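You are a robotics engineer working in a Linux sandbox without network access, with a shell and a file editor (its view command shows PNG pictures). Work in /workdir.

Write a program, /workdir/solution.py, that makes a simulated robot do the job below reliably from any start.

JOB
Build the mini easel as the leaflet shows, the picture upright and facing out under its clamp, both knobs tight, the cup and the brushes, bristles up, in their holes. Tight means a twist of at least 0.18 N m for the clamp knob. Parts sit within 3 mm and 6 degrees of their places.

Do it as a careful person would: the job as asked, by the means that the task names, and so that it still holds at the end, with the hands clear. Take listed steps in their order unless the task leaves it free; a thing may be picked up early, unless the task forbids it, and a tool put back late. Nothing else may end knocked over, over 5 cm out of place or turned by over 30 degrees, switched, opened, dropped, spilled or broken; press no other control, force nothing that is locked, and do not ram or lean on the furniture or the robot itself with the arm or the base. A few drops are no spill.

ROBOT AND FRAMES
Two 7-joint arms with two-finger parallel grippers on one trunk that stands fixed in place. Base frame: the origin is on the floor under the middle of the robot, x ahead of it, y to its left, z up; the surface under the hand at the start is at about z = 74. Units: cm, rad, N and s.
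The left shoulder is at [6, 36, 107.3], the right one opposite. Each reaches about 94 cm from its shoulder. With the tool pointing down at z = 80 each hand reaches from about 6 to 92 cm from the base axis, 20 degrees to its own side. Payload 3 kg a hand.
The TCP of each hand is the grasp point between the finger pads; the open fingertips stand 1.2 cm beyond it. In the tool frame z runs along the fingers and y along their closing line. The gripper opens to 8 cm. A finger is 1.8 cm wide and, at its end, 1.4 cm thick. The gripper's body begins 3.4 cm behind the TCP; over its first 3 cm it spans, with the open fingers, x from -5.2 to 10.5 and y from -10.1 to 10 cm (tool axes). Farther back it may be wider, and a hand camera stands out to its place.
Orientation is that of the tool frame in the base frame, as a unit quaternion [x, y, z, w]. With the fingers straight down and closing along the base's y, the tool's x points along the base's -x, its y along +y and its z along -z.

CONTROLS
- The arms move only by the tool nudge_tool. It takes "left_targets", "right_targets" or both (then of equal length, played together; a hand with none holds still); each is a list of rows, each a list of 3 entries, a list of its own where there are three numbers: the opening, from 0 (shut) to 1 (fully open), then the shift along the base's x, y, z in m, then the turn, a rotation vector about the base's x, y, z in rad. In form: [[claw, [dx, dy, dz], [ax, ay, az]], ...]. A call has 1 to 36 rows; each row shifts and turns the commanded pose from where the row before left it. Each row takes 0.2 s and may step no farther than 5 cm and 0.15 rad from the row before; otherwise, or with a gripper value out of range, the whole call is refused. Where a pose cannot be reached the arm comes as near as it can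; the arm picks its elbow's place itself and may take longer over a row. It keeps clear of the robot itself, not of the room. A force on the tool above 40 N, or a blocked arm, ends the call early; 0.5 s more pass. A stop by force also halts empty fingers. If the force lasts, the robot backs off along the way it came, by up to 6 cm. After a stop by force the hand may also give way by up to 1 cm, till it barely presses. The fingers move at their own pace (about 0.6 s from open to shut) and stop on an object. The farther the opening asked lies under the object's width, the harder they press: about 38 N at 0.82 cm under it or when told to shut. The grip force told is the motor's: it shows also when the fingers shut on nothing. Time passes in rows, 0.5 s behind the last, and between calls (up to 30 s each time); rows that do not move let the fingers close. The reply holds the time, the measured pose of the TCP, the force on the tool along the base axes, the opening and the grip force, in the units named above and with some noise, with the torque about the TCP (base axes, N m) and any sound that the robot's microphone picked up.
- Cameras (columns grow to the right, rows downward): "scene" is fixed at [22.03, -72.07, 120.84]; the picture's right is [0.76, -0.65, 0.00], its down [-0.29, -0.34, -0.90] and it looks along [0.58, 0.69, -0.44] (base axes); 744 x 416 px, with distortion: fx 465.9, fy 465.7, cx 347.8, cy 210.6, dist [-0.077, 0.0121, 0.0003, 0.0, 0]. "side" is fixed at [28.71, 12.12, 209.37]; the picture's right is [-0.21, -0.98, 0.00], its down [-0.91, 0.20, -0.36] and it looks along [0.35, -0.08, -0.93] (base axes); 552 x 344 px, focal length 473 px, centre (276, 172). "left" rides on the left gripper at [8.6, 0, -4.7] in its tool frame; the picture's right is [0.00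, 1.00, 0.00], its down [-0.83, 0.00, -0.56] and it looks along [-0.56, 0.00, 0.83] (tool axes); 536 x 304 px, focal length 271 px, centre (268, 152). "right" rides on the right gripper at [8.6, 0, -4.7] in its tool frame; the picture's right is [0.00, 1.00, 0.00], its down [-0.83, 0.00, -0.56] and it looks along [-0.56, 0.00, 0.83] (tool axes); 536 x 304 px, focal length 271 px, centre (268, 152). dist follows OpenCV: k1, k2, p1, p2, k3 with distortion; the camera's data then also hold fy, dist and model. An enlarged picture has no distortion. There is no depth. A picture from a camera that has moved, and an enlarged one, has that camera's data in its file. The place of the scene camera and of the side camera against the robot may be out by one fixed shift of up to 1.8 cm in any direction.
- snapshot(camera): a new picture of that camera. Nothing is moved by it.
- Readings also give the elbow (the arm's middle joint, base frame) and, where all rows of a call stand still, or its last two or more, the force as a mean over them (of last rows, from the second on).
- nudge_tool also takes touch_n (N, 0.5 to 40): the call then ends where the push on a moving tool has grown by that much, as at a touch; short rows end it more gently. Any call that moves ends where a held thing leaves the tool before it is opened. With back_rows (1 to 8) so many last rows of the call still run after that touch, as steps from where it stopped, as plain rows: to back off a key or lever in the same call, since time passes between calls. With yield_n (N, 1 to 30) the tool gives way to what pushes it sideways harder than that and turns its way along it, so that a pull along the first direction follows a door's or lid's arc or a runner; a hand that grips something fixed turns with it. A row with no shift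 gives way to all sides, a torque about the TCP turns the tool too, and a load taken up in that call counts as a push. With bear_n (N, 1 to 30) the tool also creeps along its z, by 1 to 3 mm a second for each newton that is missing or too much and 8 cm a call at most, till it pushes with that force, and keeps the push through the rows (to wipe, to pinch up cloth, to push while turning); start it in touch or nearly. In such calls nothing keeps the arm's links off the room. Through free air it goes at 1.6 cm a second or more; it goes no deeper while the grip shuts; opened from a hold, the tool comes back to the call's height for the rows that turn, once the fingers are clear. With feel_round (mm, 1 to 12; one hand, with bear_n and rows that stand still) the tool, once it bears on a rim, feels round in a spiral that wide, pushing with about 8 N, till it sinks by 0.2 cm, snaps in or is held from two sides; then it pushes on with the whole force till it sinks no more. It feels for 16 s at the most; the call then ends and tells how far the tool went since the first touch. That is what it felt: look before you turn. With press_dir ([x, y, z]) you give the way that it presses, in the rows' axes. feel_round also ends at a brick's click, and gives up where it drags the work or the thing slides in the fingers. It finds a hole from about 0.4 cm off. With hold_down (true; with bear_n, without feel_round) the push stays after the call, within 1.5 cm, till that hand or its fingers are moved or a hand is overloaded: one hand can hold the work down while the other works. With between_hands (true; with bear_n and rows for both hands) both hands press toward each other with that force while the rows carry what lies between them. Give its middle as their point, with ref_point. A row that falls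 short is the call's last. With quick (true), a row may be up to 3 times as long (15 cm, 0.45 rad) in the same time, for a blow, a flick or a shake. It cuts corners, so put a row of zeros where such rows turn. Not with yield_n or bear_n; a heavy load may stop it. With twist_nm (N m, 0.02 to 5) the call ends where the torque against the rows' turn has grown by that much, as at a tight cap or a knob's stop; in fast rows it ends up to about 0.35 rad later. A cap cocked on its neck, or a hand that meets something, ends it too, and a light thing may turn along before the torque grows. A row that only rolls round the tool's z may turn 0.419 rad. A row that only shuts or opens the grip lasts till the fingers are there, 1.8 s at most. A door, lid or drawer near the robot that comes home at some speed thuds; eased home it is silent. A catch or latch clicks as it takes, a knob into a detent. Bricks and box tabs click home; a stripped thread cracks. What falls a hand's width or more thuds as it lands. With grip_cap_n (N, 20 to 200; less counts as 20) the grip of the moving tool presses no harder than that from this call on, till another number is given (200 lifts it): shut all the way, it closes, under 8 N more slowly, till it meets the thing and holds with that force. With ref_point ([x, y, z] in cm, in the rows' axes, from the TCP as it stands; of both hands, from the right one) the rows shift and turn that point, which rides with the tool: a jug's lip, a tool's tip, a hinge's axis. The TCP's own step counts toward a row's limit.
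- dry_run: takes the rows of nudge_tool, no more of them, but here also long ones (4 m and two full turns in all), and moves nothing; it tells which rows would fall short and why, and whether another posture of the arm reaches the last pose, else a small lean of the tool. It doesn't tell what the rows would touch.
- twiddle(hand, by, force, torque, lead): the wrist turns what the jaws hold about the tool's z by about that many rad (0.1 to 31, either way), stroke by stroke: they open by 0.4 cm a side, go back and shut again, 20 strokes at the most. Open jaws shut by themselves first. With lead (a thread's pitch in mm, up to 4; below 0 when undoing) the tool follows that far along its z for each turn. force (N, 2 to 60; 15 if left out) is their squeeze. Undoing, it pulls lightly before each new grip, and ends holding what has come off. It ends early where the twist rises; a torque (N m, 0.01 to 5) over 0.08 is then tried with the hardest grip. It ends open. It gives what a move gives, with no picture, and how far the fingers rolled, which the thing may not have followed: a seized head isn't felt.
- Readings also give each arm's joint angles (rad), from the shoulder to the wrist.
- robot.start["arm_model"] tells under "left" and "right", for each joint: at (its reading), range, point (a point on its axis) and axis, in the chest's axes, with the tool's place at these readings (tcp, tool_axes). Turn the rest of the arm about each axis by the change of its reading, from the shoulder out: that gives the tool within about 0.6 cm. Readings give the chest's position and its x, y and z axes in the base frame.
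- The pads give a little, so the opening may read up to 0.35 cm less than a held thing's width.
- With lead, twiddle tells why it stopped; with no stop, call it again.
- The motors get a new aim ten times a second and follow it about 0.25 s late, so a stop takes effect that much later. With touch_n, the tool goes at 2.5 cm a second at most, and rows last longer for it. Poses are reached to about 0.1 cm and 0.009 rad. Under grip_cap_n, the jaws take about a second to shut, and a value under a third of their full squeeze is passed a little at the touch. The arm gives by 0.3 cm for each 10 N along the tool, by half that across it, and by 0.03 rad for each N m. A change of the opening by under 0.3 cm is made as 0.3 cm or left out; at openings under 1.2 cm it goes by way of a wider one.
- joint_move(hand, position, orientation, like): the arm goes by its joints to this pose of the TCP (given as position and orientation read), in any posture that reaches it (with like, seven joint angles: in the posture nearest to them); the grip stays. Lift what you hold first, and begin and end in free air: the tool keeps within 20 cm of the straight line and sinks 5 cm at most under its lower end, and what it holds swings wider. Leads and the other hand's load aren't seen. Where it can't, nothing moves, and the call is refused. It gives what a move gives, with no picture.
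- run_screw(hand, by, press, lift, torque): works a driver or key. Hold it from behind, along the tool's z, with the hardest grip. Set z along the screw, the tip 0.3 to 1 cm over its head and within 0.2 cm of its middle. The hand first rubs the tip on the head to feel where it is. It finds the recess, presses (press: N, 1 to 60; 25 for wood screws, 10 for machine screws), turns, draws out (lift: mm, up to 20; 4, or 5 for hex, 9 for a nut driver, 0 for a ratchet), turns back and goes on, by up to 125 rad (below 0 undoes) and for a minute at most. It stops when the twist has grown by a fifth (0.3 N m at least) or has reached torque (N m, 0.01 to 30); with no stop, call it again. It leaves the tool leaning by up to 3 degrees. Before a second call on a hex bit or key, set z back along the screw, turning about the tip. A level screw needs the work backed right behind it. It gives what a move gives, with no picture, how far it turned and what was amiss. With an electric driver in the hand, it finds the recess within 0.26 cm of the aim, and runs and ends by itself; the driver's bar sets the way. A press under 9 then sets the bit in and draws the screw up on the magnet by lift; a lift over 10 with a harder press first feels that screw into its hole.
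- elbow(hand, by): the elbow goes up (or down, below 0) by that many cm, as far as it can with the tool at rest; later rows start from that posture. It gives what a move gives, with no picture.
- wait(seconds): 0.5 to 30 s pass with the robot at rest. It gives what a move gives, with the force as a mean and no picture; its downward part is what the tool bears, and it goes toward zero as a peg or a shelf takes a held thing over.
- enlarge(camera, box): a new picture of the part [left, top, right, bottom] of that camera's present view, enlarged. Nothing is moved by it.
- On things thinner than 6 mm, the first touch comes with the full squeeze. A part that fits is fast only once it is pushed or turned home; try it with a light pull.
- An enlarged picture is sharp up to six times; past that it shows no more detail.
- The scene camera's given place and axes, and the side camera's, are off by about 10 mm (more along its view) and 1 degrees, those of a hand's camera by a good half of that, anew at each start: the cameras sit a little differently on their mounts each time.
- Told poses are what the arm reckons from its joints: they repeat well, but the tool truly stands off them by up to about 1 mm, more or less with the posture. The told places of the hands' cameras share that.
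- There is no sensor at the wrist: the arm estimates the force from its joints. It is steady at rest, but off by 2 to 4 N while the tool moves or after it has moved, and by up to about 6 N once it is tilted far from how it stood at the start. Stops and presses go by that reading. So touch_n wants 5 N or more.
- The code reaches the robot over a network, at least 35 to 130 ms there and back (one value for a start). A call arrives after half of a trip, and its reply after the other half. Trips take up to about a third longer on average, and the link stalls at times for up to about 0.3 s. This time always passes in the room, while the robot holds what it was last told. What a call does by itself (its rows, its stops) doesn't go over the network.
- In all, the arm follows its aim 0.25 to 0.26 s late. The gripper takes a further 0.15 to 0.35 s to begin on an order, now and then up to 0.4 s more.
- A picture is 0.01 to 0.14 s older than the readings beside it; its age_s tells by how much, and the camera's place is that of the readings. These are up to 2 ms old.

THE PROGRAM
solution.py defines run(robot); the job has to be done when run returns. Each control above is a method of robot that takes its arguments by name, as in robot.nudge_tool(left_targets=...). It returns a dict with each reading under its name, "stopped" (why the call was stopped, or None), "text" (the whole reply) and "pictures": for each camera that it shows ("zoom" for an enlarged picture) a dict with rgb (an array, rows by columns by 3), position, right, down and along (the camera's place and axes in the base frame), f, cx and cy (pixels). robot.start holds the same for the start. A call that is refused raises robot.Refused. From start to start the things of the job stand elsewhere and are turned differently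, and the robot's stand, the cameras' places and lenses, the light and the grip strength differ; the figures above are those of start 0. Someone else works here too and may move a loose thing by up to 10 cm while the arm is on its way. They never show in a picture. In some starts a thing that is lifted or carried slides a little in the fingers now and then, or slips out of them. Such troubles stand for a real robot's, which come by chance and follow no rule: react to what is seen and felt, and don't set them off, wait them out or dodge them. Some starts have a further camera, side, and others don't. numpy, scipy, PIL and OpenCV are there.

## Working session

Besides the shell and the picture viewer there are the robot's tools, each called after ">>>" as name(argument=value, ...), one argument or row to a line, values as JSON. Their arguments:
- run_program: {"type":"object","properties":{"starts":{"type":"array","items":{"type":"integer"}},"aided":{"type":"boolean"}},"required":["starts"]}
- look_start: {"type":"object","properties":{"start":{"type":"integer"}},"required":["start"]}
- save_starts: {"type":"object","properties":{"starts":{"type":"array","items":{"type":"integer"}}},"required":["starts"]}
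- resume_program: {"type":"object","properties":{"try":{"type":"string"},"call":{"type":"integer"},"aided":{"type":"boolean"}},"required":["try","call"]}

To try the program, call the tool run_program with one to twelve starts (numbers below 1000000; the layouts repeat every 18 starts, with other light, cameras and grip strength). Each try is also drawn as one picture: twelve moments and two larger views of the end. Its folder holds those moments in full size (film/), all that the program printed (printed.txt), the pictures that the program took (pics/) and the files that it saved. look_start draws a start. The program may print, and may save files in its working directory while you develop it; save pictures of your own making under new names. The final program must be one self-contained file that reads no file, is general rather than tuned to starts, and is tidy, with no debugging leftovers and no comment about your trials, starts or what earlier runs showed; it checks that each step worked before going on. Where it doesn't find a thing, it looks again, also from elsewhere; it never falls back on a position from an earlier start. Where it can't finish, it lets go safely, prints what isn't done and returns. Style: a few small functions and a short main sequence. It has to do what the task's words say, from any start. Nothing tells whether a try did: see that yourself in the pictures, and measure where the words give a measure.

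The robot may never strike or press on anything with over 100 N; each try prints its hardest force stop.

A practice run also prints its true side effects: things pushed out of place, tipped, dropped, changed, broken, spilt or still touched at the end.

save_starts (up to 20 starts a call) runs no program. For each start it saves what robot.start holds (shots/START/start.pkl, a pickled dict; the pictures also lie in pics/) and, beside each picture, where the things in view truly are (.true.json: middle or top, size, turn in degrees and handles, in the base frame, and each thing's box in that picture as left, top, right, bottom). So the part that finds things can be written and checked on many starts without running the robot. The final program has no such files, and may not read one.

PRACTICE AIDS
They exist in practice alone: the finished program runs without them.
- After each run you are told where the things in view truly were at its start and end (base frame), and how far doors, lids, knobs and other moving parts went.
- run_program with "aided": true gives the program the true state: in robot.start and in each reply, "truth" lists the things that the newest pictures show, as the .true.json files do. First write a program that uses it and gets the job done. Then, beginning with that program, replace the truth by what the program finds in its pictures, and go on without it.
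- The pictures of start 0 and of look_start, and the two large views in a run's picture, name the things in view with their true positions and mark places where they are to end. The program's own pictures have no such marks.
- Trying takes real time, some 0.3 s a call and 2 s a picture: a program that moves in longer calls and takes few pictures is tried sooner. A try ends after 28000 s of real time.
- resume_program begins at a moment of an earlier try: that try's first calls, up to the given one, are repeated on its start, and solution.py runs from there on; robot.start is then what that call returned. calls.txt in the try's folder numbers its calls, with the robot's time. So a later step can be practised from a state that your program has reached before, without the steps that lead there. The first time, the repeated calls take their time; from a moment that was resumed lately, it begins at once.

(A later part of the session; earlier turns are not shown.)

```bash
cd /workdir && ls && wc -l src/*.py dev.py
```

```text
brief.sh
dev.py
e1.py
e2.py
e3.py
e4.py
ed.py
geo1.py
geo2.py
geo3.py
geo4.py
he.pkl
lib0.py
mk.sh
mont.py
off.py
pics
runs
shots
showlog.py
solution.py
src
src_old
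src_old2
src_old3
start0
t1.py
t10.py
t11.py
t2.py
t3.py
t4.py
t5.py
t6.py
t7.py
t8.py
t9.py
view
vis0.py
x0.py
x1.py
x10.py
x11.py
x12.py
x13.py
x14.py
x15.py
x16.py
x2.py
x3.py
x4.py
x5.py
x6.py
x7.py
x8.py
  260 src/1_shapes.py
  142 src/2_vision.py
  207 src/3_arm.py
  192 src/4_find.py
  137 src/5_plan.py
  139 src/6_measure.py
  240 src/7_job.py
  102 dev.py
 1419 total
```

```bash
cd /workdir && cat src/1_*.py src/2_*.py
```

```text
"""Builds the mini easel with two arms and their hand cameras.

Lengths are in cm, poses are 4 x 4 matrices in the robot's base frame. Every part has an
edge model that is fitted to the pictures: on the table, in the fingers and in its seat.
"""
from collections import namedtuple
from contextlib import suppress
from functools import cache
from itertools import product

import cv2
import numpy as np
from numpy import pi
from numpy.linalg import inv, norm
from scipy.ndimage import map_coordinates
from scipy.spatial.transform import Rotation


class Trouble(Exception):
    """A step did not work."""


# ---------------------------------------------------------------- frames

def frame(at=(0, 0, 0), turn=(0, 0, 0)):
    pose = np.eye(4)
    pose[:3, :3] = Rotation.from_rotvec(turn).as_matrix()
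    pose[:3, 3] = at
    return pose


def shift(x=0.0, y=0.0, z=0.0):
    return frame((x, y, z))


def turned(x=0.0, y=0.0, z=0.0):
    return frame(turn=(x, y, z))


def apply(pose, points):
    return np.asarray(points, float) @ pose[:3, :3].T + pose[:3, 3]


def turn_of(pose):
    return Rotation.from_matrix(pose[:3, :3]).as_rotvec()


def unit(vectors):
    return vectors / (norm(vectors, axis=-1, keepdims=True) + 1e-12)


def dot(a, b):
    return (a * b).sum(-1, keepdims=True)


def heading(pose):
    return np.arctan2(pose[1, 0], pose[0, 0])


def tilt(pose):
    return np.arccos(np.clip(pose[2, 2], -1, 1))


def wrap(angle):
    return (angle + pi) % (2 * pi) - pi


def gap(a, b):
    """Distance and angle between two poses."""
    return norm(a[:3, 3] - b[:3, 3]), norm(turn_of(inv(a) @ b))


def box_distance(local, box):
    box = np.array(box, "f4")
    return np.sqrt(sum(np.maximum(abs(local[..., i] - box[i].mean()) - np.ptp(box[i]) / 2, 0) ** 2
                       for i in range(3)).min(-1))


DOWN = np.diag([-1.0, 1.0, -1.0, 1.0])


def tool_at(point, yaw=0.0, lean=0.0):
    """Fingers down at a point; a positive lean swings their tips away from the camera."""
    return frame(point, (0, 0, yaw)) @ turned(y=-lean) @ DOWN


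# ---------------------------------------------------------------- the parts

class Shape:
    """Points on a part's edges (for the pictures), its convex solids, and points on its skin."""

    def __init__(self, spacing=0.25):
        self.spacing = spacing
        self.edge, self.way, self.skin = np.zeros((3, 0, 3))
        self.solids, self.corners, self.tubes = [], [], []

    def line(self, a, b):
        a, b = np.asarray(a, float), np.asarray(b, float)
        count = int(np.clip(norm(b - a) / self.spacing, 2, 36))
        self.edge = np.vstack([self.edge, np.linspace(a, b, count + 2)[1:-1]])
        self.way = np.vstack([self.way, np.tile((b - a) / norm(b - a), (count, 1))])

    def loop(self, corners):
        for a, b in zip(corners, np.roll(corners, -1, 0)):
            self.line(a, b)
        return self

    def square(self, middle, width, pose=np.eye(4)):
        return self.loop(apply(pose, np.c_[polygon(4, width / 2 ** 0.5, pi / 4), np.zeros(4)] + middle))

    def ring(self, middle, radius):
        spokes = np.pad(polygon(int(np.clip(50 * radius, 16, 48)), 1.0), ((0, 0), (0, 1)))
        self.edge = np.vstack([self.edge, middle + radius * spokes])
        self.way = np.vstack([self.way, np.cross([0, 0, 1], spokes)])
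        return self

    def prism(self, outline, z, pose=np.eye(4), edges="low top side"):
        low, top = (apply(pose, np.c_[outline, np.full(len(outline), h)]) for h in z)
        for name, corners in (("low", low), ("top", top)):
            if name in edges:
                self.loop(corners)
        if "side" in edges:
            for a, b in zip(low, top):
                self.line(a, b)
        up, after = pose[:3, 2], np.roll(low, -1, 0)
        out = np.cross(after - low, up)
        out /= norm(out, axis=1)[:, None]
        self.solids.append((np.vstack([out, up, -up]), np.r_[(out * low).sum(1), up @ top[0], -up @ low[0]]))
        self.corners.append(np.vstack([low, top]))
        rim = np.vstack([np.linspace(a, b, int(norm(b - a) / 1.5) + 1, endpoint=False) for a, b in zip(low, after)])
        levels = np.linspace(0, z[1] - z[0], int((z[1] - z[0]) / 1.5) + 2)
        lid = top.mean(0) + (rim[::3] - low.mean(0)) / 2
        self.skin = np.vstack([self.skin, lid] + [rim + h * up for h in levels])
        return self

    def box(self, x, y, z, pose=np.eye(4), edges="low top side"):
        return self.prism([(x[1], y[1]), (x[0], y[1]), (x[0], y[0]), (x[1], y[0])], z, pose, edges)

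    def tube(self, radius, z):
        self.tubes.append((radius, z))
        return self.prism(polygon(12, radius), z, edges="")

    @property
    def bounds(self):
        return np.c_[self.skin.min(0), self.skin.max(0)]

    @property
    def middle(self):
        return self.bounds.mean(1)

    def outline(self, eye):
        """Edge points and their directions as seen from eye, with the flanks of round pieces."""
        points, ways = [self.edge], [self.way]
        for (radius, z), side in product(self.tubes, (1, -1)):
            angle = np.arctan2(eye[1], eye[0]) + side * np.arccos(min(0.99, radius / (norm(eye[:2]) + 1e-9)))
            heights = np.linspace(z[0], z[1], int((z[1] - z[0]) / self.spacing) + 2)[1:-1]
            points.append(np.c_[np.tile(polygon(1, radius, angle), (len(heights), 1)), heights])
            ways.append(np.tile([0.0, 0.0, 1.0], (len(heights), 1)))
        return np.vstack(points), np.vstack(ways)

    def hides(self, points, eye, swell=-0.03):
        hidden = np.zeros(len(points), bool)
        for normals, offsets in self.solids:
            slope = (eye - points) @ normals.T + 1e-12
            meets = (offsets + swell - points @ normals.T) / slope
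            hidden |= np.where(slope < 0, meets, 0).max(1) < np.where(slope > 0, meets, 1).min(1)
        return hidden


def polygon(corners, radius, start=0.0):
    angles = start + np.arange(corners) * 2 * pi / corners
    return radius * np.c_[np.cos(angles), np.sin(angles)]


def both(half):
    return -half, half


# Each part's origin is the middle of its underside; x runs along it and y toward its back.
BLOCK = frame((0, 3.365, 5.11), (-np.radians(10), 0, 0))   # top of the base's leaning socket block
RISER = BLOCK @ shift(z=-3.6)                               # midway between the posts' feet
TRAY = 3.35
CUP_HOLE = shift(6.2, -5.96, TRAY)
BRUSH_HOLES = shift(-8.0, -5.96, TRAY), shift(-3.5, -5.96, TRAY)
POST_X = -6.0, 6.0
POST_WOOD, POST_TIP = 20.7, 22.62
LEDGE_HOLES, CLAMP_HOLES = 1.0, 0.85
# The gripper's body and camera in the tool frame.
HAND = [(both(2.0), both(10.2), (-6, -3.4)), (both(2.7), both(10.4), (-11, -6)), (both(4.6), both(10.2), (-15, -11)),
        ((-5.2, 0), both(1.6), (-8.6, -4.2)), ((7.3, 11.3), both(1.5), (-8.4, -4.0)), ((2, 9), both(0.6), (-10.2, -6.6))]


def make_shapes():
    base = Shape(0.3).box(both(10), both(8.75), (0.3, 1.3))
    base.box(both(10), (-8.75, -3.27), (1.3, TRAY), edges="top side")
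    base.box(both(8.5), both(1.7), (-3.5, 0), BLOCK, edges="top side").ring(CUP_HOLE[:3, 3], 2.06)
    ledge = Shape().box(both(8.5), both(2.6), (0, 1.2)).box(both(8.5), (-2.6, -2.02), (1.2, 1.88), edges="top side")
    clamp = Shape().box(both(8.5), both(2.55), (0.5, 1.7))
    for lip in ((-2.55, -2.05), (2.05, 2.55)):
        clamp.box(both(8.5), lip, (0, 0.5), edges="low side")
    rail = Shape().box(both(8.5), both(1.2), (0, 1.2))
    for x, hole in zip(POST_X, BRUSH_HOLES):
        base.square((x, 0, -0.02), 1.63, BLOCK).ring(hole[:3, 3], 0.63)
        ledge.square((x, LEDGE_HOLES, 1.18), 1.69).square((x, LEDGE_HOLES, 0.02), 1.8)
        clamp.square((x, CLAMP_HOLES, 1.68), 1.69).square((x, CLAMP_HOLES, 0.52), 1.8)
        rail.ring((x, 0, 1.2), 0.53).ring((x, 0, 0), 0.53)
    post = Shape(0.12).box(both(0.8), both(0.8), (0.2, 20.1), edges="low side").square((0, 0, POST_WOOD), 1.24)
    for x, y in product((-1, 1), repeat=2):
        post.line((0.8 * x, 0.8 * y, 20.1), (0.62 * x, 0.62 * y, POST_WOOD))
    post.box(both(0.6), both(0.6), (20.1, POST_WOOD), edges="").tube(0.29, (POST_WOOD, POST_TIP - 0.1))
    post.ring((0, 0, POST_WOOD), 0.29).ring((0, 0, POST_TIP), 0.19)
    stand = Shape().box(both(6), both(3.5), (0, 0.6))
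    for wall in ((-2.1, -0.9), (0.9, 2.1)):
        stand.box(both(6), wall, (0.6, 2.6), edges="top side")
    knob = Shape(0.15).prism(polygon(10, 1.4), (0.6, 1.9), edges="low top").tube(0.8, (0, 0.6))
    knob.ring((0, 0, 1.9), 0.33).ring((0, 0, 0), 0.33).ring((0, 0, 0), 0.8)
    hand = Shape().tube(4.7, (-26, -15)).box(both(0.95), both(4.5), (-3.4, 1.2))
    for box in HAND:
        hand.box(*box)
    return dict(
        base=base, ledge=ledge, clamp=clamp, rail=rail, post=post, stand=stand, knob=knob, hand=hand,
        spacer=Shape(0.15).box(both(1.5), both(1.5), (0, 2.2)).square((0, 0, 2.18), 1.8).square((0, 0, 0.02), 1.8),
        cup=Shape(0.15).tube(2.0, (0, 4.8)).ring((0, 0, 4.8), 2.0).ring((0, 0, 4.8), 1.79).ring((0, 0, 0.1), 2.0),
        brush=Shape(0.2).tube(0.6, (0.4, 7.0)).tube(0.5, (9.45, 11.0)).ring((0, 0, 9.45), 0.5)
        .prism(polygon(8, 0.5), (7.0, 13.5), edges=""),
        canvas=Shape().box(both(7.5), both(0.8), (0, 11)),
        rack=Shape(0.3).box(both(10), both(3.5), (0, 3)),
        leaflet=Shape(1.0).box(both(21), (0, 0.1), (0, 29.7), turned(x=-0.47)).box(both(21), (3, 20), (0, 1), edges=""))


SHAPES = make_shapes()
NOWHERE = shift(x=-1000)


class Part:
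    """A thing on the table. It rides with its holder: another part, a hand or nothing."""

    def __init__(self, kind, pose=NOWHERE, holder=None, seat=None):
        self.kind, self.shape, self.seat = kind, SHAPES[kind], seat
        self.put(pose, holder)
        self.home = self.offset, holder

    def put(self, pose, holder=None):
        self.holder, self.offset = holder, inv(holder.pose) @ pose if holder else pose

    @property
    def pose(self):
        return self.holder.pose @ self.offset if self.holder else self.offset

    @property
    def skin(self):
        return apply(self.pose, self.shape.skin)

    @property
    def middle(self):
        return apply(self.pose, self.shape.middle)

    def distance(self, points):
        """How near these points come to the box around the part."""
        return box_distance(apply(inv(self.pose), points), self.shape.bounds)


# ---------------------------------------------------------------- fitting shapes to pictures

SHIFTS = np.array([step for step in product(range(-6, 7), repeat=2) if norm(step) <= 6]) / 6


def camera_pose(picture):
    axes = np.array([picture["right"], picture["down"], picture["along"]]).T
    return frame(picture["position"], Rotation.from_matrix(axes).as_rotvec())


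def framed(camera, lens, points):
    focal, centre, size = lens
    seen = apply(inv(camera), points)
    pixels = focal * seen[:, :2] / np.maximum(seen[:, 2:], 1e-3) + centre
    return (seen[:, 2] > 1) & (pixels > 3).all(1) & (pixels < size - 4).all(1)


def outlines(parts):
    return [(part.shape, part.pose) for part in parts]


def hidden(points, camera, blockers, swell=-0.03):
    behind = np.zeros(len(points), bool)
    for shape, pose in blockers:
        behind |= shape.hides(apply(inv(pose), points), apply(inv(pose), camera[:3, 3]), swell)
    return behind


class View:
    """A picture of a hand's camera with the tool's pose at that moment."""

    def __init__(self, arm, picture):
        self.arm, self.rgb, self.focal = arm, picture["rgb"], picture["f"]
        self.centre = np.array([picture["cx"], picture["cy"]]) - 0.5
        self.tool = camera_pose(picture) @ inv(arm.told_mount)
        self.tool[:3, 3] = arm.pose[:3, 3]
        self.fingers = finger_shape(arm.width)
        self.image = cv2.GaussianBlur(np.sqrt(self.rgb.astype("f4") / 255), (0, 0), 0.7)

    @property
    def camera(self):
        return self.tool @ self.arm.mount

    def pixels(self, seen):
        return self.focal * seen[..., :2] / np.maximum(seen[..., 2:], 1e-3) + self.centre

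    def sample(self, image, pixels):
        pixels = pixels.astype("f4")
        return cv2.remap(image, pixels[..., 0], pixels[..., 1], cv2.INTER_LINEAR, borderMode=cv2.BORDER_REPLICATE)

    def shows(self, points, blockers=()):
        """Which of these points lie in the picture with nothing known in front of them."""
        free = framed(self.camera, (self.focal, self.centre, np.array(self.rgb.shape[1::-1])), points)
        free[free] = ~hidden(points[free], self.camera, [(self.fingers, self.tool), *blockers])
        return free

    def nearest_edges(self, pixels, normals, reach):
        """Offset along each normal to a colour edge within reach, and that edge's strength.

        The points first vote for a common shift, so that they don't each take the edge next to theirs.
        """
        steps = np.arange(-np.ceil(reach) - 2, np.ceil(reach) + 2.1, 0.5)
        lines = pixels[:, None] + steps[:, None] * normals[:, None]
        along = normals[:, None, ::-1] * (1, -1)
        profile = sum(self.sample(self.image, lines + k * along) for k in (-2, 0, 2)) / 3
        slope, steps = norm(profile[:, 4:] - profile[:, :-4], axis=2), steps[3:-3]
        before, here, after = slope[:, :-2], slope[:, 1:-1], slope[:, 2:]
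        rows, offsets = np.arange(len(pixels)), reach * SHIFTS @ normals.T
        support = cv2.dilate(np.sqrt(here), np.ones((1, 1 + 2 * int(reach / 5))))
        votes = support[rows, np.clip(2 * (offsets - steps[0]) + 0.5, 0, len(steps) - 1).astype(int)].sum(1)
        common = offsets[np.argmax(votes * (1 - 0.05 * norm(SHIFTS, axis=1)))]
        merit = np.sqrt(here) * np.exp(-2 * ((steps - common[:, None]) / reach) ** 2) * ((here >= after) & (here > before))
        best = rows, merit.argmax(1)
        fine = 0.25 * (before - after)[best] / np.minimum((before - 2 * here + after)[best], -1e-9)
        return steps[best[1]] + np.clip(fine, -0.5, 0.5), here[best] * (merit[best] > 0)


def finger_shape(width):
    fingers = Shape()
    for y in ((width / 2 + 0.1, width / 2 + 2.1), (-width / 2 - 2.1, -width / 2 - 0.1)):
        fingers.box(both(1.1), y, (-3.4, 1.35), edges="")
    return fingers


def match_edges(view, shape, pose, reach, blockers):
    """For the visible edge points: place, the direction in space that the picture measures, miss and weight."""
    camera = view.camera
    points, ways = shape.outline(apply(inv(pose), camera[:3, 3]))
    points, ways = apply(pose, points), ways @ pose[:3, :3].T
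    free = view.shows(points, [(shape, pose), *blockers])
    if free.sum() < 4:
        return None
    points, ways = points[free], ways[free]
    seen = apply(inv(camera), points)
    pixels = view.pixels(seen)
    along = view.pixels(apply(inv(camera), points + 0.01 * ways)) - pixels
    normals = along[:, ::-1] * (-1, 1) / (norm(along, axis=1)[:, None] + 1e-9)
    window = max(2.0, reach * view.focal / np.median(seen[:, 2]))
    miss, strength = view.nearest_edges(pixels, normals, window)
    slope = view.focal / seen[:, 2:] * np.c_[normals, -(normals * seen[:, :2]).sum(1) / seen[:, 2]]
    unit = window / 3
    return points, slope @ camera[:3, :3].T / unit, miss / unit, np.clip((strength - 0.015) / 0.05, 0, 1)


def levers(points, slopes, pivot):
    """How the measured misses change when the points shift and turn with the pivot frame."""
    local = slopes @ pivot[:3, :3]
    return np.c_[local, np.cross(apply(inv(pivot), points), local)]


FLAT = (1, 1, 0, 0, 0, 0.3)                         # freedom of a part that lies on the table
MOUNT_PLAY = (1, 1, 1, 0.02, 0.02, 0.02)


def fit(shape, pose, views, play=FLAT, reach=0.6, pivot=None, blockers=(), calibrate=False):
    """Moves pose till the shape's edges lie on those in the views; gives it with the match of each edge point.

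    play is the doubt in the three shifts and turns of the pivot frame. With calibrate, the
    camera's seat on its hand is fitted as well.
    """
    pivot = pose if pivot is None else pivot
    stiffness = 1 / (np.r_[play, np.multiply(MOUNT_PLAY, calibrate)] + 1e-6) ** 2
    total = np.zeros(12)
    for window in np.geomspace(reach, 0.06, 8):
        found = [(v, match_edges(v, shape, pose, window, blockers)) for v in views]
        found = [(np.c_[levers(*m[:2], pivot), -levers(*m[:2], v.camera)], m[2], m[3]) for v, m in found if m]
        if not found:
            return pose, np.zeros(1)
        jacobian, miss, weight = (np.concatenate(column) for column in zip(*found))
        step = np.zeros(12)
        for _ in range(8):
            trust = 0.1 * weight / (1 + (miss - jacobian @ step) ** 2) ** 2
            step = np.linalg.solve(jacobian.T @ (jacobian * trust[:, None]) + np.diag(stiffness),
                                   jacobian.T @ (trust * miss) - stiffness * total)
        total += step
        moved = pivot @ frame(step[:3], step[3:6])
        pose, pivot = moved @ inv(pivot) @ pose, moved
        if calibrate:
            views[0].arm.mount = views[0].arm.mount @ frame(step[6:9], step[9:])
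    return pose, weight * (abs(miss - jacobian @ step) < 2)
```

```bash
cd /workdir && cat src/3_*.py src/4_*.py
```

```text
# ---------------------------------------------------------------- the arms

UPPER_ARM, FOREARM, WRIST_BACK, WRIST_OUT = 32.66, 39.28, 20.7, 8.8
BERTH = 3.0                                         # room that a travelling arm likes to have


def finger_boxes(opening):
    return [(both(0.95), sorted(side * (opening / 2 + np.array(y))), z)
            for side in (1, -1) for y, z in (((0, 1.5), (-1, 1.2)), ((0, 2.6), (-3.4, -1)))]


def link_distance(points, a, b):
    """Least distance of the points from each of the lines a to b."""
    offset, line = points - a[:, None].astype("f4"), (b - a).astype("f4")[:, None]
    share = np.clip((offset * line).sum(2) / (line ** 2).sum(2), 0, 1)
    return norm(offset - share[..., None] * line, axis=2).min(1)


class Arm:
    """One arm: its readings, its commanded pose, its camera, and where it can go."""

    def __init__(self, robot, name, bench):
        self.robot, self.name, self.bench, self.side = robot, name, bench, 1 if name == "left" else -1
        start, picture = robot.start, robot.start["pictures"][name]
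        model = start["arm_model"][name]
        self.shoulder = np.add(model["point"][0], start["chest position"])
        self.mid_twist = self.side * np.mean(model["range"][6])
        tool = frame(np.add(model["tcp"], start["chest position"]),
                     Rotation.from_matrix(np.transpose(model["tool_axes"])).as_rotvec())
        self.told_mount = inv(tool) @ camera_pose(picture)
        self.mount = self.told_mount.copy()
        self.lens = picture["f"], np.array([picture["cx"], picture["cy"]]), np.array(picture["rgb"].shape[1::-1])
        self.read(start)
        self.aim, self.claw, self.hand = self.pose, 1.0, Part("hand", self.pose, self)

    def read(self, reply):
        self.pose = frame(reply[self.name + "_position"],
                          Rotation.from_quat(reply[self.name + "_orientation"]).as_rotvec())
        self.force = np.array(reply[self.name + "_ft_force"])
        self.width = reply[self.name + "_gripper_width"]
        return reply

    @property
    def load(self):
        return next((part for part in self.bench.parts if part.holder is self), None)

    @property
    def partner(self):
        return self.bench.arms[self.name == "left"]

    @property
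    def empty(self):
        return self.width < 0.3

    def bearing(self, point):
        return np.arctan2(*(point - self.shoulder)[1::-1])

    def skeleton(self, tools):
        """Elbow and wrist at these tool poses, and the ease of each: over 0 is in reach, 1 is comfortable."""
        along = tools[:, :3, 2]
        hub = tools[:, :3, 3] - WRIST_BACK * along
        ahead = (hub - self.shoulder) * (1, 1, 0)
        out = ahead = unit(ahead - dot(ahead, along) * along)
        for _ in range(2):
            wrist = hub - WRIST_OUT * out
            span, ray = norm(wrist - self.shoulder, axis=1), unit(wrist - self.shoulder)
            up = unit((0, 0, 1) - ray[:, 2:] * ray)
            dip = np.arccos(np.clip((FOREARM ** 2 + span ** 2 - UPPER_ARM ** 2) / (2 * FOREARM * span), -1, 1))[:, None]
            elbow = wrist - FOREARM * (np.cos(dip) * ray - np.sin(dip) * up)
            forearm = np.cos(dip + 0.21) * ray - np.sin(dip + 0.21) * up
            bend = dot(forearm, ahead)
            out = unit(forearm - dot(forearm, along) * along + np.maximum(0, 0.2 - bend) * ahead)
        twist = np.arctan2(-dot(out, tools[:, :3, 1]), -dot(out, tools[:, :3, 0]))[:, 0]
        ease = [(71 - span) / 4, (span - 17) / 12, (bend[:, 0] + 0.55) / 0.9, (2.6 - abs(wrap(twist - self.mid_twist))) / 0.5]
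        return elbow, wrist, np.min(ease, axis=0)

    def room(self, tools, parts, opening, load=None):
        """The arm's least distance from these parts, the table and the wall at each tool pose."""
        tools = np.asarray(tools)
        points = np.vstack([part.skin for part in parts] + [NOWHERE[:3, 3]]).astype("f4")
        elbow, wrist, ease = self.skeleton(tools)
        bulge = 7.5 * unit(np.cross(tools[:, :3, 2], tools[:, :3, 3] - wrist))
        room = [np.where(ease > 0, 99, -1), link_distance(points, wrist, elbow) - 7,
                link_distance(points, wrist + bulge, (wrist + bulge + elbow) / 2) - 5.5,
                link_distance(points, *(tools[:, :3, 3] - back * tools[:, :3, 2] for back in (15, 26))) - 4.7]
        near = (points > tools[:, :3, 3].min(0) - 28).all(1) & (points < tools[:, :3, 3].max(0) + 28).all(1)
        points = np.vstack([points[near], points[-1]])
        bodies = [(tools, HAND, 1), (tools, finger_boxes(opening), 15)]
        if load:
            bodies.append((tools @ load.offset, [load.shape.bounds], 1))
        for poses, boxes, low_scale in bodies:
            local = (points - poses[:, None, :3, 3].astype("f4")) @ poses[:, :3, :3].astype("f4")
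            room += [box_distance(local, box) for box in boxes]
            corners = np.vstack([list(product(*box)) for box in boxes]) @ poses[:, :3, :3].swapaxes(1, 2) + poses[:, None, :3, 3]
            room += [(corners[..., 2].min(1) - self.bench.table) * low_scale, self.bench.wall - corners[..., 0].max(1)]
        return np.min(room, axis=0)

    def split(self, pose):
        """A pose as place, tilt and yaw, the yaw within the range of the wrist."""
        tilt = unit(np.cross([0, 0, -1], pose[:3, 2])) * np.arccos(np.clip(-pose[2, 2], -1, 1))
        middle = self.bearing(pose[:3, 3]) + self.mid_twist
        return np.r_[pose[:3, 3], tilt, middle + wrap(heading(turned(*-tilt) @ pose @ DOWN) - middle)]

    def path(self, start, goals, step, gentle=True):
        """Poses along straight legs through the goals; gentle legs begin and end slowly."""
        poses = []
        for a, b in zip(map(self.split, [start, *goals]), map(self.split, goals)):
            count = max(norm((b - a)[:3]) / step, (norm((b - a)[3:6]) + abs(b - a)[6]) / 0.13, 0.1)
            shares = np.linspace(0, 1, int(np.ceil(count * (1.5 if gentle else 1))) + 1)[1:, None]
            shares = shares ** 2 * (3 - 2 * shares) if gentle else shares
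            poses += [frame(p[:3], p[3:6]) @ turned(z=p[6]) @ DOWN for p in a + shares * (b - a)]
        return poses

    def route(self, goal):
        """Way points to a goal that keep the arm and its load clear of everything."""
        start, load, dice = self.aim, self.load, np.random.default_rng(0)
        others = self.bench.others(load) + [self.partner.hand]
        routes = [[goal]]
        for height in max(start[2, 3], goal[2, 3]) + np.array([0, 5, 10, 16, 24]):
            routes.append([shift(z=height - end[2, 3]) @ end for end in (start, goal)] + [goal])
        for _ in range(40):
            routes.append([shift(*dice.uniform((-25, -12, 0), (3, 12, 25))) @ end for end in (start, goal)] + [goal])
        ends = self.room([start, goal], others, self.width, load)
        least, escape = 0.7 * np.clip(ends.min(), 0.2, 1.5), 2 * (ends[0] < 0.2)
        best, best_squeeze = None, np.inf
        for route in routes:
            room = self.room(self.path(start, route, 2.0, gentle=False), others, self.width, load)
            squeeze = (np.maximum(0, BERTH - room) ** 2).sum()
            if room[escape:].min(initial=least) >= least and squeeze < best_squeeze - 1:
                best, best_squeeze = route, squeeze
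            if best_squeeze < 1 + 6 * np.maximum(0, BERTH - room[[0, -1]]).sum() ** 2:
                break
        if best is None:
            raise Trouble(f"no clear way for the {self.name} hand")
        return best

    def rows(self, poses):
        return {self.name + "_targets": [[self.claw, ((b - a)[:3, 3] / 100).tolist(), turn_of(b @ inv(a)).tolist()]
                                         for a, b in zip([self.aim] + poses, poses)]}

    def play(self, poses, **options):
        """Sends the tool through these poses; gives the reason if the call was stopped."""
        for first in range(0, len(poses), 36):
            batch = poses[first:first + 36]
            stopped = self.read(self.robot.nudge_tool(**self.rows(batch), **options))["stopped"]
            off = gap(self.pose, batch[-1])
            self.aim = self.pose if stopped or off[0] > 0.2 or off[1] > 0.015 else batch[-1]
            if stopped or off[0] > 1 or off[1] > 0.05:
                return stopped or "out of reach"
        return None

    def go(self, *goals, step=1.5):
        if stopped := self.play(self.path(self.aim, goals, step)):
            raise Trouble(f"the {self.name} hand did not arrive: {stopped}")

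    def travel(self, goal):
        """Goes round everything to a goal, elbow high: one that has drifted aside winds up the shoulder."""
        distance, angle = gap(self.aim, goal)
        if distance > 15 or angle > 0.3:
            self.robot.elbow(hand=self.name, by=20)
        self.go(*self.route(goal), step=3.0 if self.load else 4.0)
        self.rest()

    def feel(self, goal, force=8):
        """Goes slowly toward a goal till it touches; tells whether it did."""
        return bool(self.play(self.path(self.aim, [goal], 0.25, gentle=False), touch_n=force))

    def bring(self, seat, force=8):
        """Shifts the load's origin to a seat's without turning; tells whether it touched on the way."""
        touched = self.feel(shift(*(seat - self.load.pose)[:3, 3]) @ self.aim, force)
        self.rest()
        return touched

    def grip(self, width, **options):
        self.claw = float(np.clip(width / 8, 0, 1))
        self.play([self.aim], **options)

    def rest(self, seconds=0.5):
        self.read(self.robot.wait(seconds=seconds))

    def park(self):
        self.travel(tool_at((38, 48 * self.side, self.bench.table + 38)))

    def look(self, points=None, margin=1.0):
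        """A picture of the resting hand's camera, enlarged to show these points."""
        if points is None:
            return View(self, self.robot.snapshot(camera=self.name)["pictures"][self.name])
        focal, centre, size = self.lens
        seen = apply(inv(self.pose @ self.mount), points)
        pixels = np.clip(focal * seen[:, :2] / np.maximum(seen[:, 2:], 1) + centre, 0, size)
        span = np.ptp(pixels, axis=0) + 2 * margin * focal / max(seen[:, 2].mean(), 1)
        half = size / 2 * np.clip((span / size).max(), 1 / 6, 1)
        middle = np.clip((pixels.min(0) + pixels.max(0)) / 2, half, size - half)
        box = np.r_[middle - half, middle + half].tolist()
        return View(self, self.robot.enlarge(camera=self.name, box=box)["pictures"]["zoom"])

    def sees(self, tool, points, blockers):
        """The share of the points that the camera would see from a tool pose."""
        camera, blockers = tool @ self.mount, [(finger_shape(self.width), tool), *blockers]
        return np.mean(framed(camera, self.lens, points) & ~hidden(points, camera, blockers))

    def vantage(self, point, distance, yaw, lean):
        """The tool pose from which the camera looks straight at a point."""
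        tool = tool_at((0, 0, 0), yaw, lean)
        return shift(*(point - apply(tool @ self.mount, (0, 0, distance)))) @ tool


# ---------------------------------------------------------------- finding things

# Colours as log(red / green), log(blue / green) and log(green), less those of the table top.
PALETTE = [("table", 0, 0, 0), ("table", 0, 0, -0.45), ("red", 0.95, 0.1, -1.1), ("blue", -0.1, 0.65, -0.95),
           ("wood", 0.4, -0.17, 0.2), ("wood", 0.53, -0.3, 0), ("wood", 0.57, -0.38, -0.45),
           ("dark", 0.42, -0.02, -0.35), ("dark", 0.54, -0.11, -0.6), ("dark", 0.42, -0.15, -1.25),
           ("black", 0.21, 0.15, -0.6), ("black", 0.22, 0.1, -1.2), ("white", 0.21, 0.12, 0.4), ("white", 0.2, 0.06, 0)]
# What each thing shows from above: patches as colour, middle, and half length and width (or a radius).
PATCHES = dict(
    base=[("wood", (0, 0, 2.2), (10, 8.75))],
    rack=[("black", (0, 0, 2.4), (10, 3.5)), ("wood", (-7.5, 0, 13), (0.8,)), ("wood", (-2, 0, 13), (0.8,))],
    stand=[("black", (0, -2.2, 1.2), (6, 1.3)), ("white", (0, 0, 11.2), (7.5, 0.8))],
    leaflet=[("white", (0, 2.5, 0.3), (21, 2.5)), ("white", (0, 6, 11), (20, 2)), ("table", (0, -1.2, 0), (21, 1.2)),
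             ("table", (-22.5, 0, 0), (1.2, 2)), ("table", (22.5, 0, 0), (1.2, 2))],
    ledge=[("wood", (0, 0, 1.2), (8.5, 2.6))],
    clamp=[("dark", (0, 0, 1.2), (8.5, 2.55))],
    rail=[("wood", (0, 0, 1.2), (8.5, 1.2))],
    cup=[("red", (0, 0, 2.4), (2.0,))],
    spacer=[("dark", (0, 0, 1.2), (1.5, 1.5))],
    knob=[("black", (0, 0, 1.2), (1.4,))])
TURNS = dict(base=4, ledge=2, clamp=2, spacer=3)    # ways round that only the edges tell apart
CELL = 0.4
GRID = np.stack(np.meshgrid(np.arange(16, 120, CELL), np.arange(-72, 72, CELL), indexing="ij"), -1)


def tones(view):
    red, green, blue = np.log(cv2.GaussianBlur(view.rgb.astype("f4"), (0, 0), 0.8) + 4).transpose(2, 0, 1)
    return np.dstack([red - green, blue - green, green])


def table_tone(views):
    """The colour of the green top in one camera's pictures."""
    seen = np.vstack([tones(view)[::4, ::4].reshape(-1, 3) for view in views])
    greenness = -seen[:, 0] - seen[:, 1]
    return np.median(seen[greenness > np.percentile(greenness, 65)], axis=0)


def mean_under(layer, stencil):
    return cv2.filter2D(layer, -1, stencil / stencil.sum())


class Survey:
    """Several views of the table, sorted by colour and laid over each other at any height."""

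    def __init__(self, bench, views):
        self.bench, self.views, self.labels, self.open = bench, views, [], []
        for view in views:
            tone = tones(view) - table_tone([v for v in views if v.arm is view.arm])
            self.labels.append(np.argmin([norm((tone - entry[1:]) * (1, 1, 0.25), axis=2) for entry in PALETTE], 0))
            self.open.append(1 - covered(view, [(view.fingers, view.tool)]))
        self.green = self.layer("table", 0)[0]
        _, areas, sizes, _ = cv2.connectedComponentsWithStats((self.green > 0.5).astype("u1"))
        rim = cv2.convexHull(np.argwhere(areas == 1 + sizes[1:, 4].argmax())[:, ::-1].astype("i4"))
        self.top = cv2.erode(cv2.fillConvexPoly(np.zeros_like(self.green), rim, 1), np.ones((7, 7)))

    def blank(self, parts):
        """From now on, leaves out the pixels that these parts cover."""
        self.open = [mask * (1 - covered(view, outlines(parts))) for view, mask in zip(self.views, self.open)]

    def layer(self, colour, height):
        """For each cell at this height, the share of the views that show the colour, and anything but table."""
        points = np.dstack([GRID, np.full(GRID.shape[:2], self.bench.table + height)])
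        meaning = np.array([(entry[0] == colour, entry[0] != "table", 1) for entry in PALETTE], "f4")
        votes = sum(cv2.remap(meaning[label] * mask[..., None], view.pixels(apply(inv(view.camera), points)).astype("f4"),
                              None, cv2.INTER_LINEAR) for view, label, mask in zip(self.views, self.labels, self.open))
        return (votes / (votes[..., 2:] + 0.3)).transpose(2, 0, 1)[:2]

    def matches(self, kind):
        """The best poses for a thing's patches to show their colour, with bare table around it."""
        layers = [self.layer(colour, middle[2]) for colour, middle, _ in PATCHES[kind]]
        span = int(max(norm(middle[:2]) + norm(half) for _, middle, half in PATCHES[kind]) / CELL) + 5
        offsets = np.moveaxis(np.mgrid[-span:span + 1, -span:span + 1, :1], 0, -1)[:, :, 0] * CELL
        best, best_yaw = np.zeros((2, *GRID.shape[:2]), "f4")
        for yaw in np.linspace(-pi, pi, 4 * (span // 2), endpoint=False):
            local = [(abs(apply(turned(z=-yaw), offsets) - middle)[..., :2], half) for _, middle, half in PATCHES[kind]]
            outside = [(at - half).max(2) if len(half) == 2 else norm(at, axis=2) - half for at, half in local]
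            shown = [mean_under(layer[0] * self.top, cells < 0) for layer, cells in zip(layers, outside)]
            score = np.prod(np.maximum(shown, 0), axis=0) ** (1 / len(shown))
            score -= 0.8 * (kind != "leaflet") * mean_under(layers[0][1], abs(outside[0] - 1.2) < 0.6)
            best_yaw[score > best] = yaw
            best = np.maximum(best, score)
        peaks = np.argwhere((best > max(0.25, 0.75 * best.max())) & (best == cv2.dilate(best, np.ones((9, 9)))))
        found = [(best[i, j], frame((*GRID[i, j], self.bench.table), (0, 0, best_yaw[i, j]))) for i, j in peaks]
        return sorted(found, key=lambda entry: -entry[0])[:3]

    def refine(self, part, pose, reach, around):
        """Fits a part's edges in each of its three best views; gives the best pose and the mean match."""
        points = apply(pose, part.shape.skin[::4])
        views = sorted(self.views, key=lambda v: norm((v.camera - pose)[:3, 3]) - 60 * v.shows(points, around).mean())
        fits = [fit(part.shape, pose, [view], FLAT, reach, blockers=around) for view in views[:3]]
        return max(fits, key=lambda entry: entry[1].sum())[0], np.concatenate([match for _, match in fits]).mean()

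    def locate(self, part, around):
        """Puts a loose part where its colours and edges are; tells whether there is such a place."""
        turns = np.linspace(0, 2 * pi, TURNS.get(part.kind, 1), endpoint=False)
        fits = [(*self.refine(part, pose @ turned(z=turn), 3.0 if part.kind == "leaflet" else 1.0, around), score)
                for score, pose in self.matches(part.kind) for turn in turns]
        pose, match, score = max(fits, key=lambda entry: entry[1] + entry[2], default=(NOWHERE, 0, 0))
        part.put(pose if match > 0.4 else NOWHERE)
        return match > 0.4


def covered(view, things):
    mask = np.zeros(view.rgb.shape[:2], "f4")
    for shape, pose in things:
        for corners in shape.corners:
            seen = apply(inv(view.camera) @ pose, corners)
            if seen[:, 2].min() > 1:
                rim = cv2.convexHull(view.pixels(seen).round().astype("i4"))
                cv2.polylines(cv2.fillConvexPoly(mask, rim, 1), [rim], True, 1, 4)
    return mask


def blooms(views, canvas):
    """How much strong colour the upper part of the canvas's front shows: a posy does, its stems or a back don't."""
    points = apply(canvas, list(product(np.linspace(-6, 6, 25), [-0.85], np.linspace(6, 9.5, 8))))
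    shares = [0]
    for view in views:
        if view.shows(points, [(SHAPES["canvas"], canvas)]).mean() > 0.9:
            tone = view.sample(tones(view), view.pixels(apply(inv(view.camera), points))[None])[0, :, :2]
            shares.append(np.mean(norm(tone - np.median(tone, axis=0), axis=1) > 0.3))
    return max(shares)


# ---------------------------------------------------------------- the bench

# The leaflet's order, with each part's seat on the base.
SEATS = [("base", np.eye(4)), *(("post", RISER @ shift(x)) for x in POST_X[::-1]),
         *(("spacer", RISER @ shift(x, 0, 3.6)) for x in POST_X), ("ledge", RISER @ shift(0, -LEDGE_HOLES, 5.8)),
         ("canvas", RISER @ shift(0, -1.75, 7.0)), ("clamp", RISER @ shift(0, -CLAMP_HOLES, 17.5)),
         ("rail", RISER @ shift(0, 0, POST_WOOD)), *(("knob", RISER @ shift(x, 0, 21.9)) for x in POST_X),
         ("cup", CUP_HOLE @ shift(z=-1.95)), *(("brush", hole @ shift(z=-1.95)) for hole in BRUSH_HOLES)]
LOOKOUTS = (36, 40, -0.4), (56, 44, -0.2), (74, 36, -0.15), (69, 9, -0.15), (52, 4, -0.3), (36, 12, -0.4)


class Bench:
    """The table, the things on it and the two arms."""

    def __init__(self, robot):
        self.table, self.wall, self.bare = 74.0, 92.0, None
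        self.dice = np.random.default_rng(0)
        self.job = [Part(kind, seat=seat) for kind, seat in SEATS]
        self.fixtures = rack, stand, _ = [Part(kind) for kind in ("rack", "stand", "leaflet")]
        self.parts, self.base = self.job + self.fixtures, self.job[0]
        for part, x in zip(self.all("post") + self.all("brush"), (-7.5, -2, 3, 7.5)):
            part.put(rack.pose @ shift(x, 0, 0.4), rack)
        self.all("canvas")[0].put(stand.pose @ shift(z=0.6), stand)
        self.arms = [Arm(robot, name, self) for name in ("left", "right")]
        self.busy = None

    def all(self, kind):
        return [part for part in self.parts if part.kind == kind]

    def others(self, *parts):
        return [part for part in self.parts if part not in parts]

    def use(self, arm):
        """Only one arm is over the table at a time."""
        if self.busy not in (None, arm):
            self.busy.park()
        self.busy = arm

    def look_around(self, stray=0.0):
        views = []
        for arm in sorted(self.arms, key=lambda arm: arm is not self.busy):
            self.use(arm)
            for x, y, lean in LOOKOUTS + stray * self.dice.uniform(-1, 1, (len(LOOKOUTS), 3)) * (4, 6, 0.1):
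                with suppress(Trouble):
                    arm.travel(tool_at((x, y * arm.side, self.table + 38), 0, lean))
                    views.append(arm.look())
        return views

    def find_all(self, views):
        """Checks that each loose thing is where it was and seeks those that are not; gives what is missing."""
        survey = Survey(self, views)
        loose = [part for kind in PATCHES for part in self.all(kind) if part.holder is None]
        for part in loose:
            pose, match = survey.refine(part, part.pose, 1.0, outlines(self.others(part)))
            part.put(pose if match > 0.6 else NOWHERE)
        for part in loose:
            if part.offset is NOWHERE:
                survey.blank(self.parts)
                survey.locate(part, outlines(self.others(part)))
        canvas = self.all("canvas")[0]
        canvas.put(max(canvas.pose, canvas.pose @ turned(z=pi), key=lambda pose: blooms(views, pose)), canvas.holder)
        survey.blank(self.parts)
        clutter = cv2.morphologyEx(1.0 * (survey.layer("table", 0)[1] > 0.6), cv2.MORPH_OPEN, np.ones((3, 3)))
        self.bare = cv2.distanceTransform((survey.top > clutter).astype("u1"), cv2.DIST_L2, 5) * CELL
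        self.wall = GRID[survey.top > 0, 0].max()
        return [part for part in loose if part.offset is NOWHERE]
```

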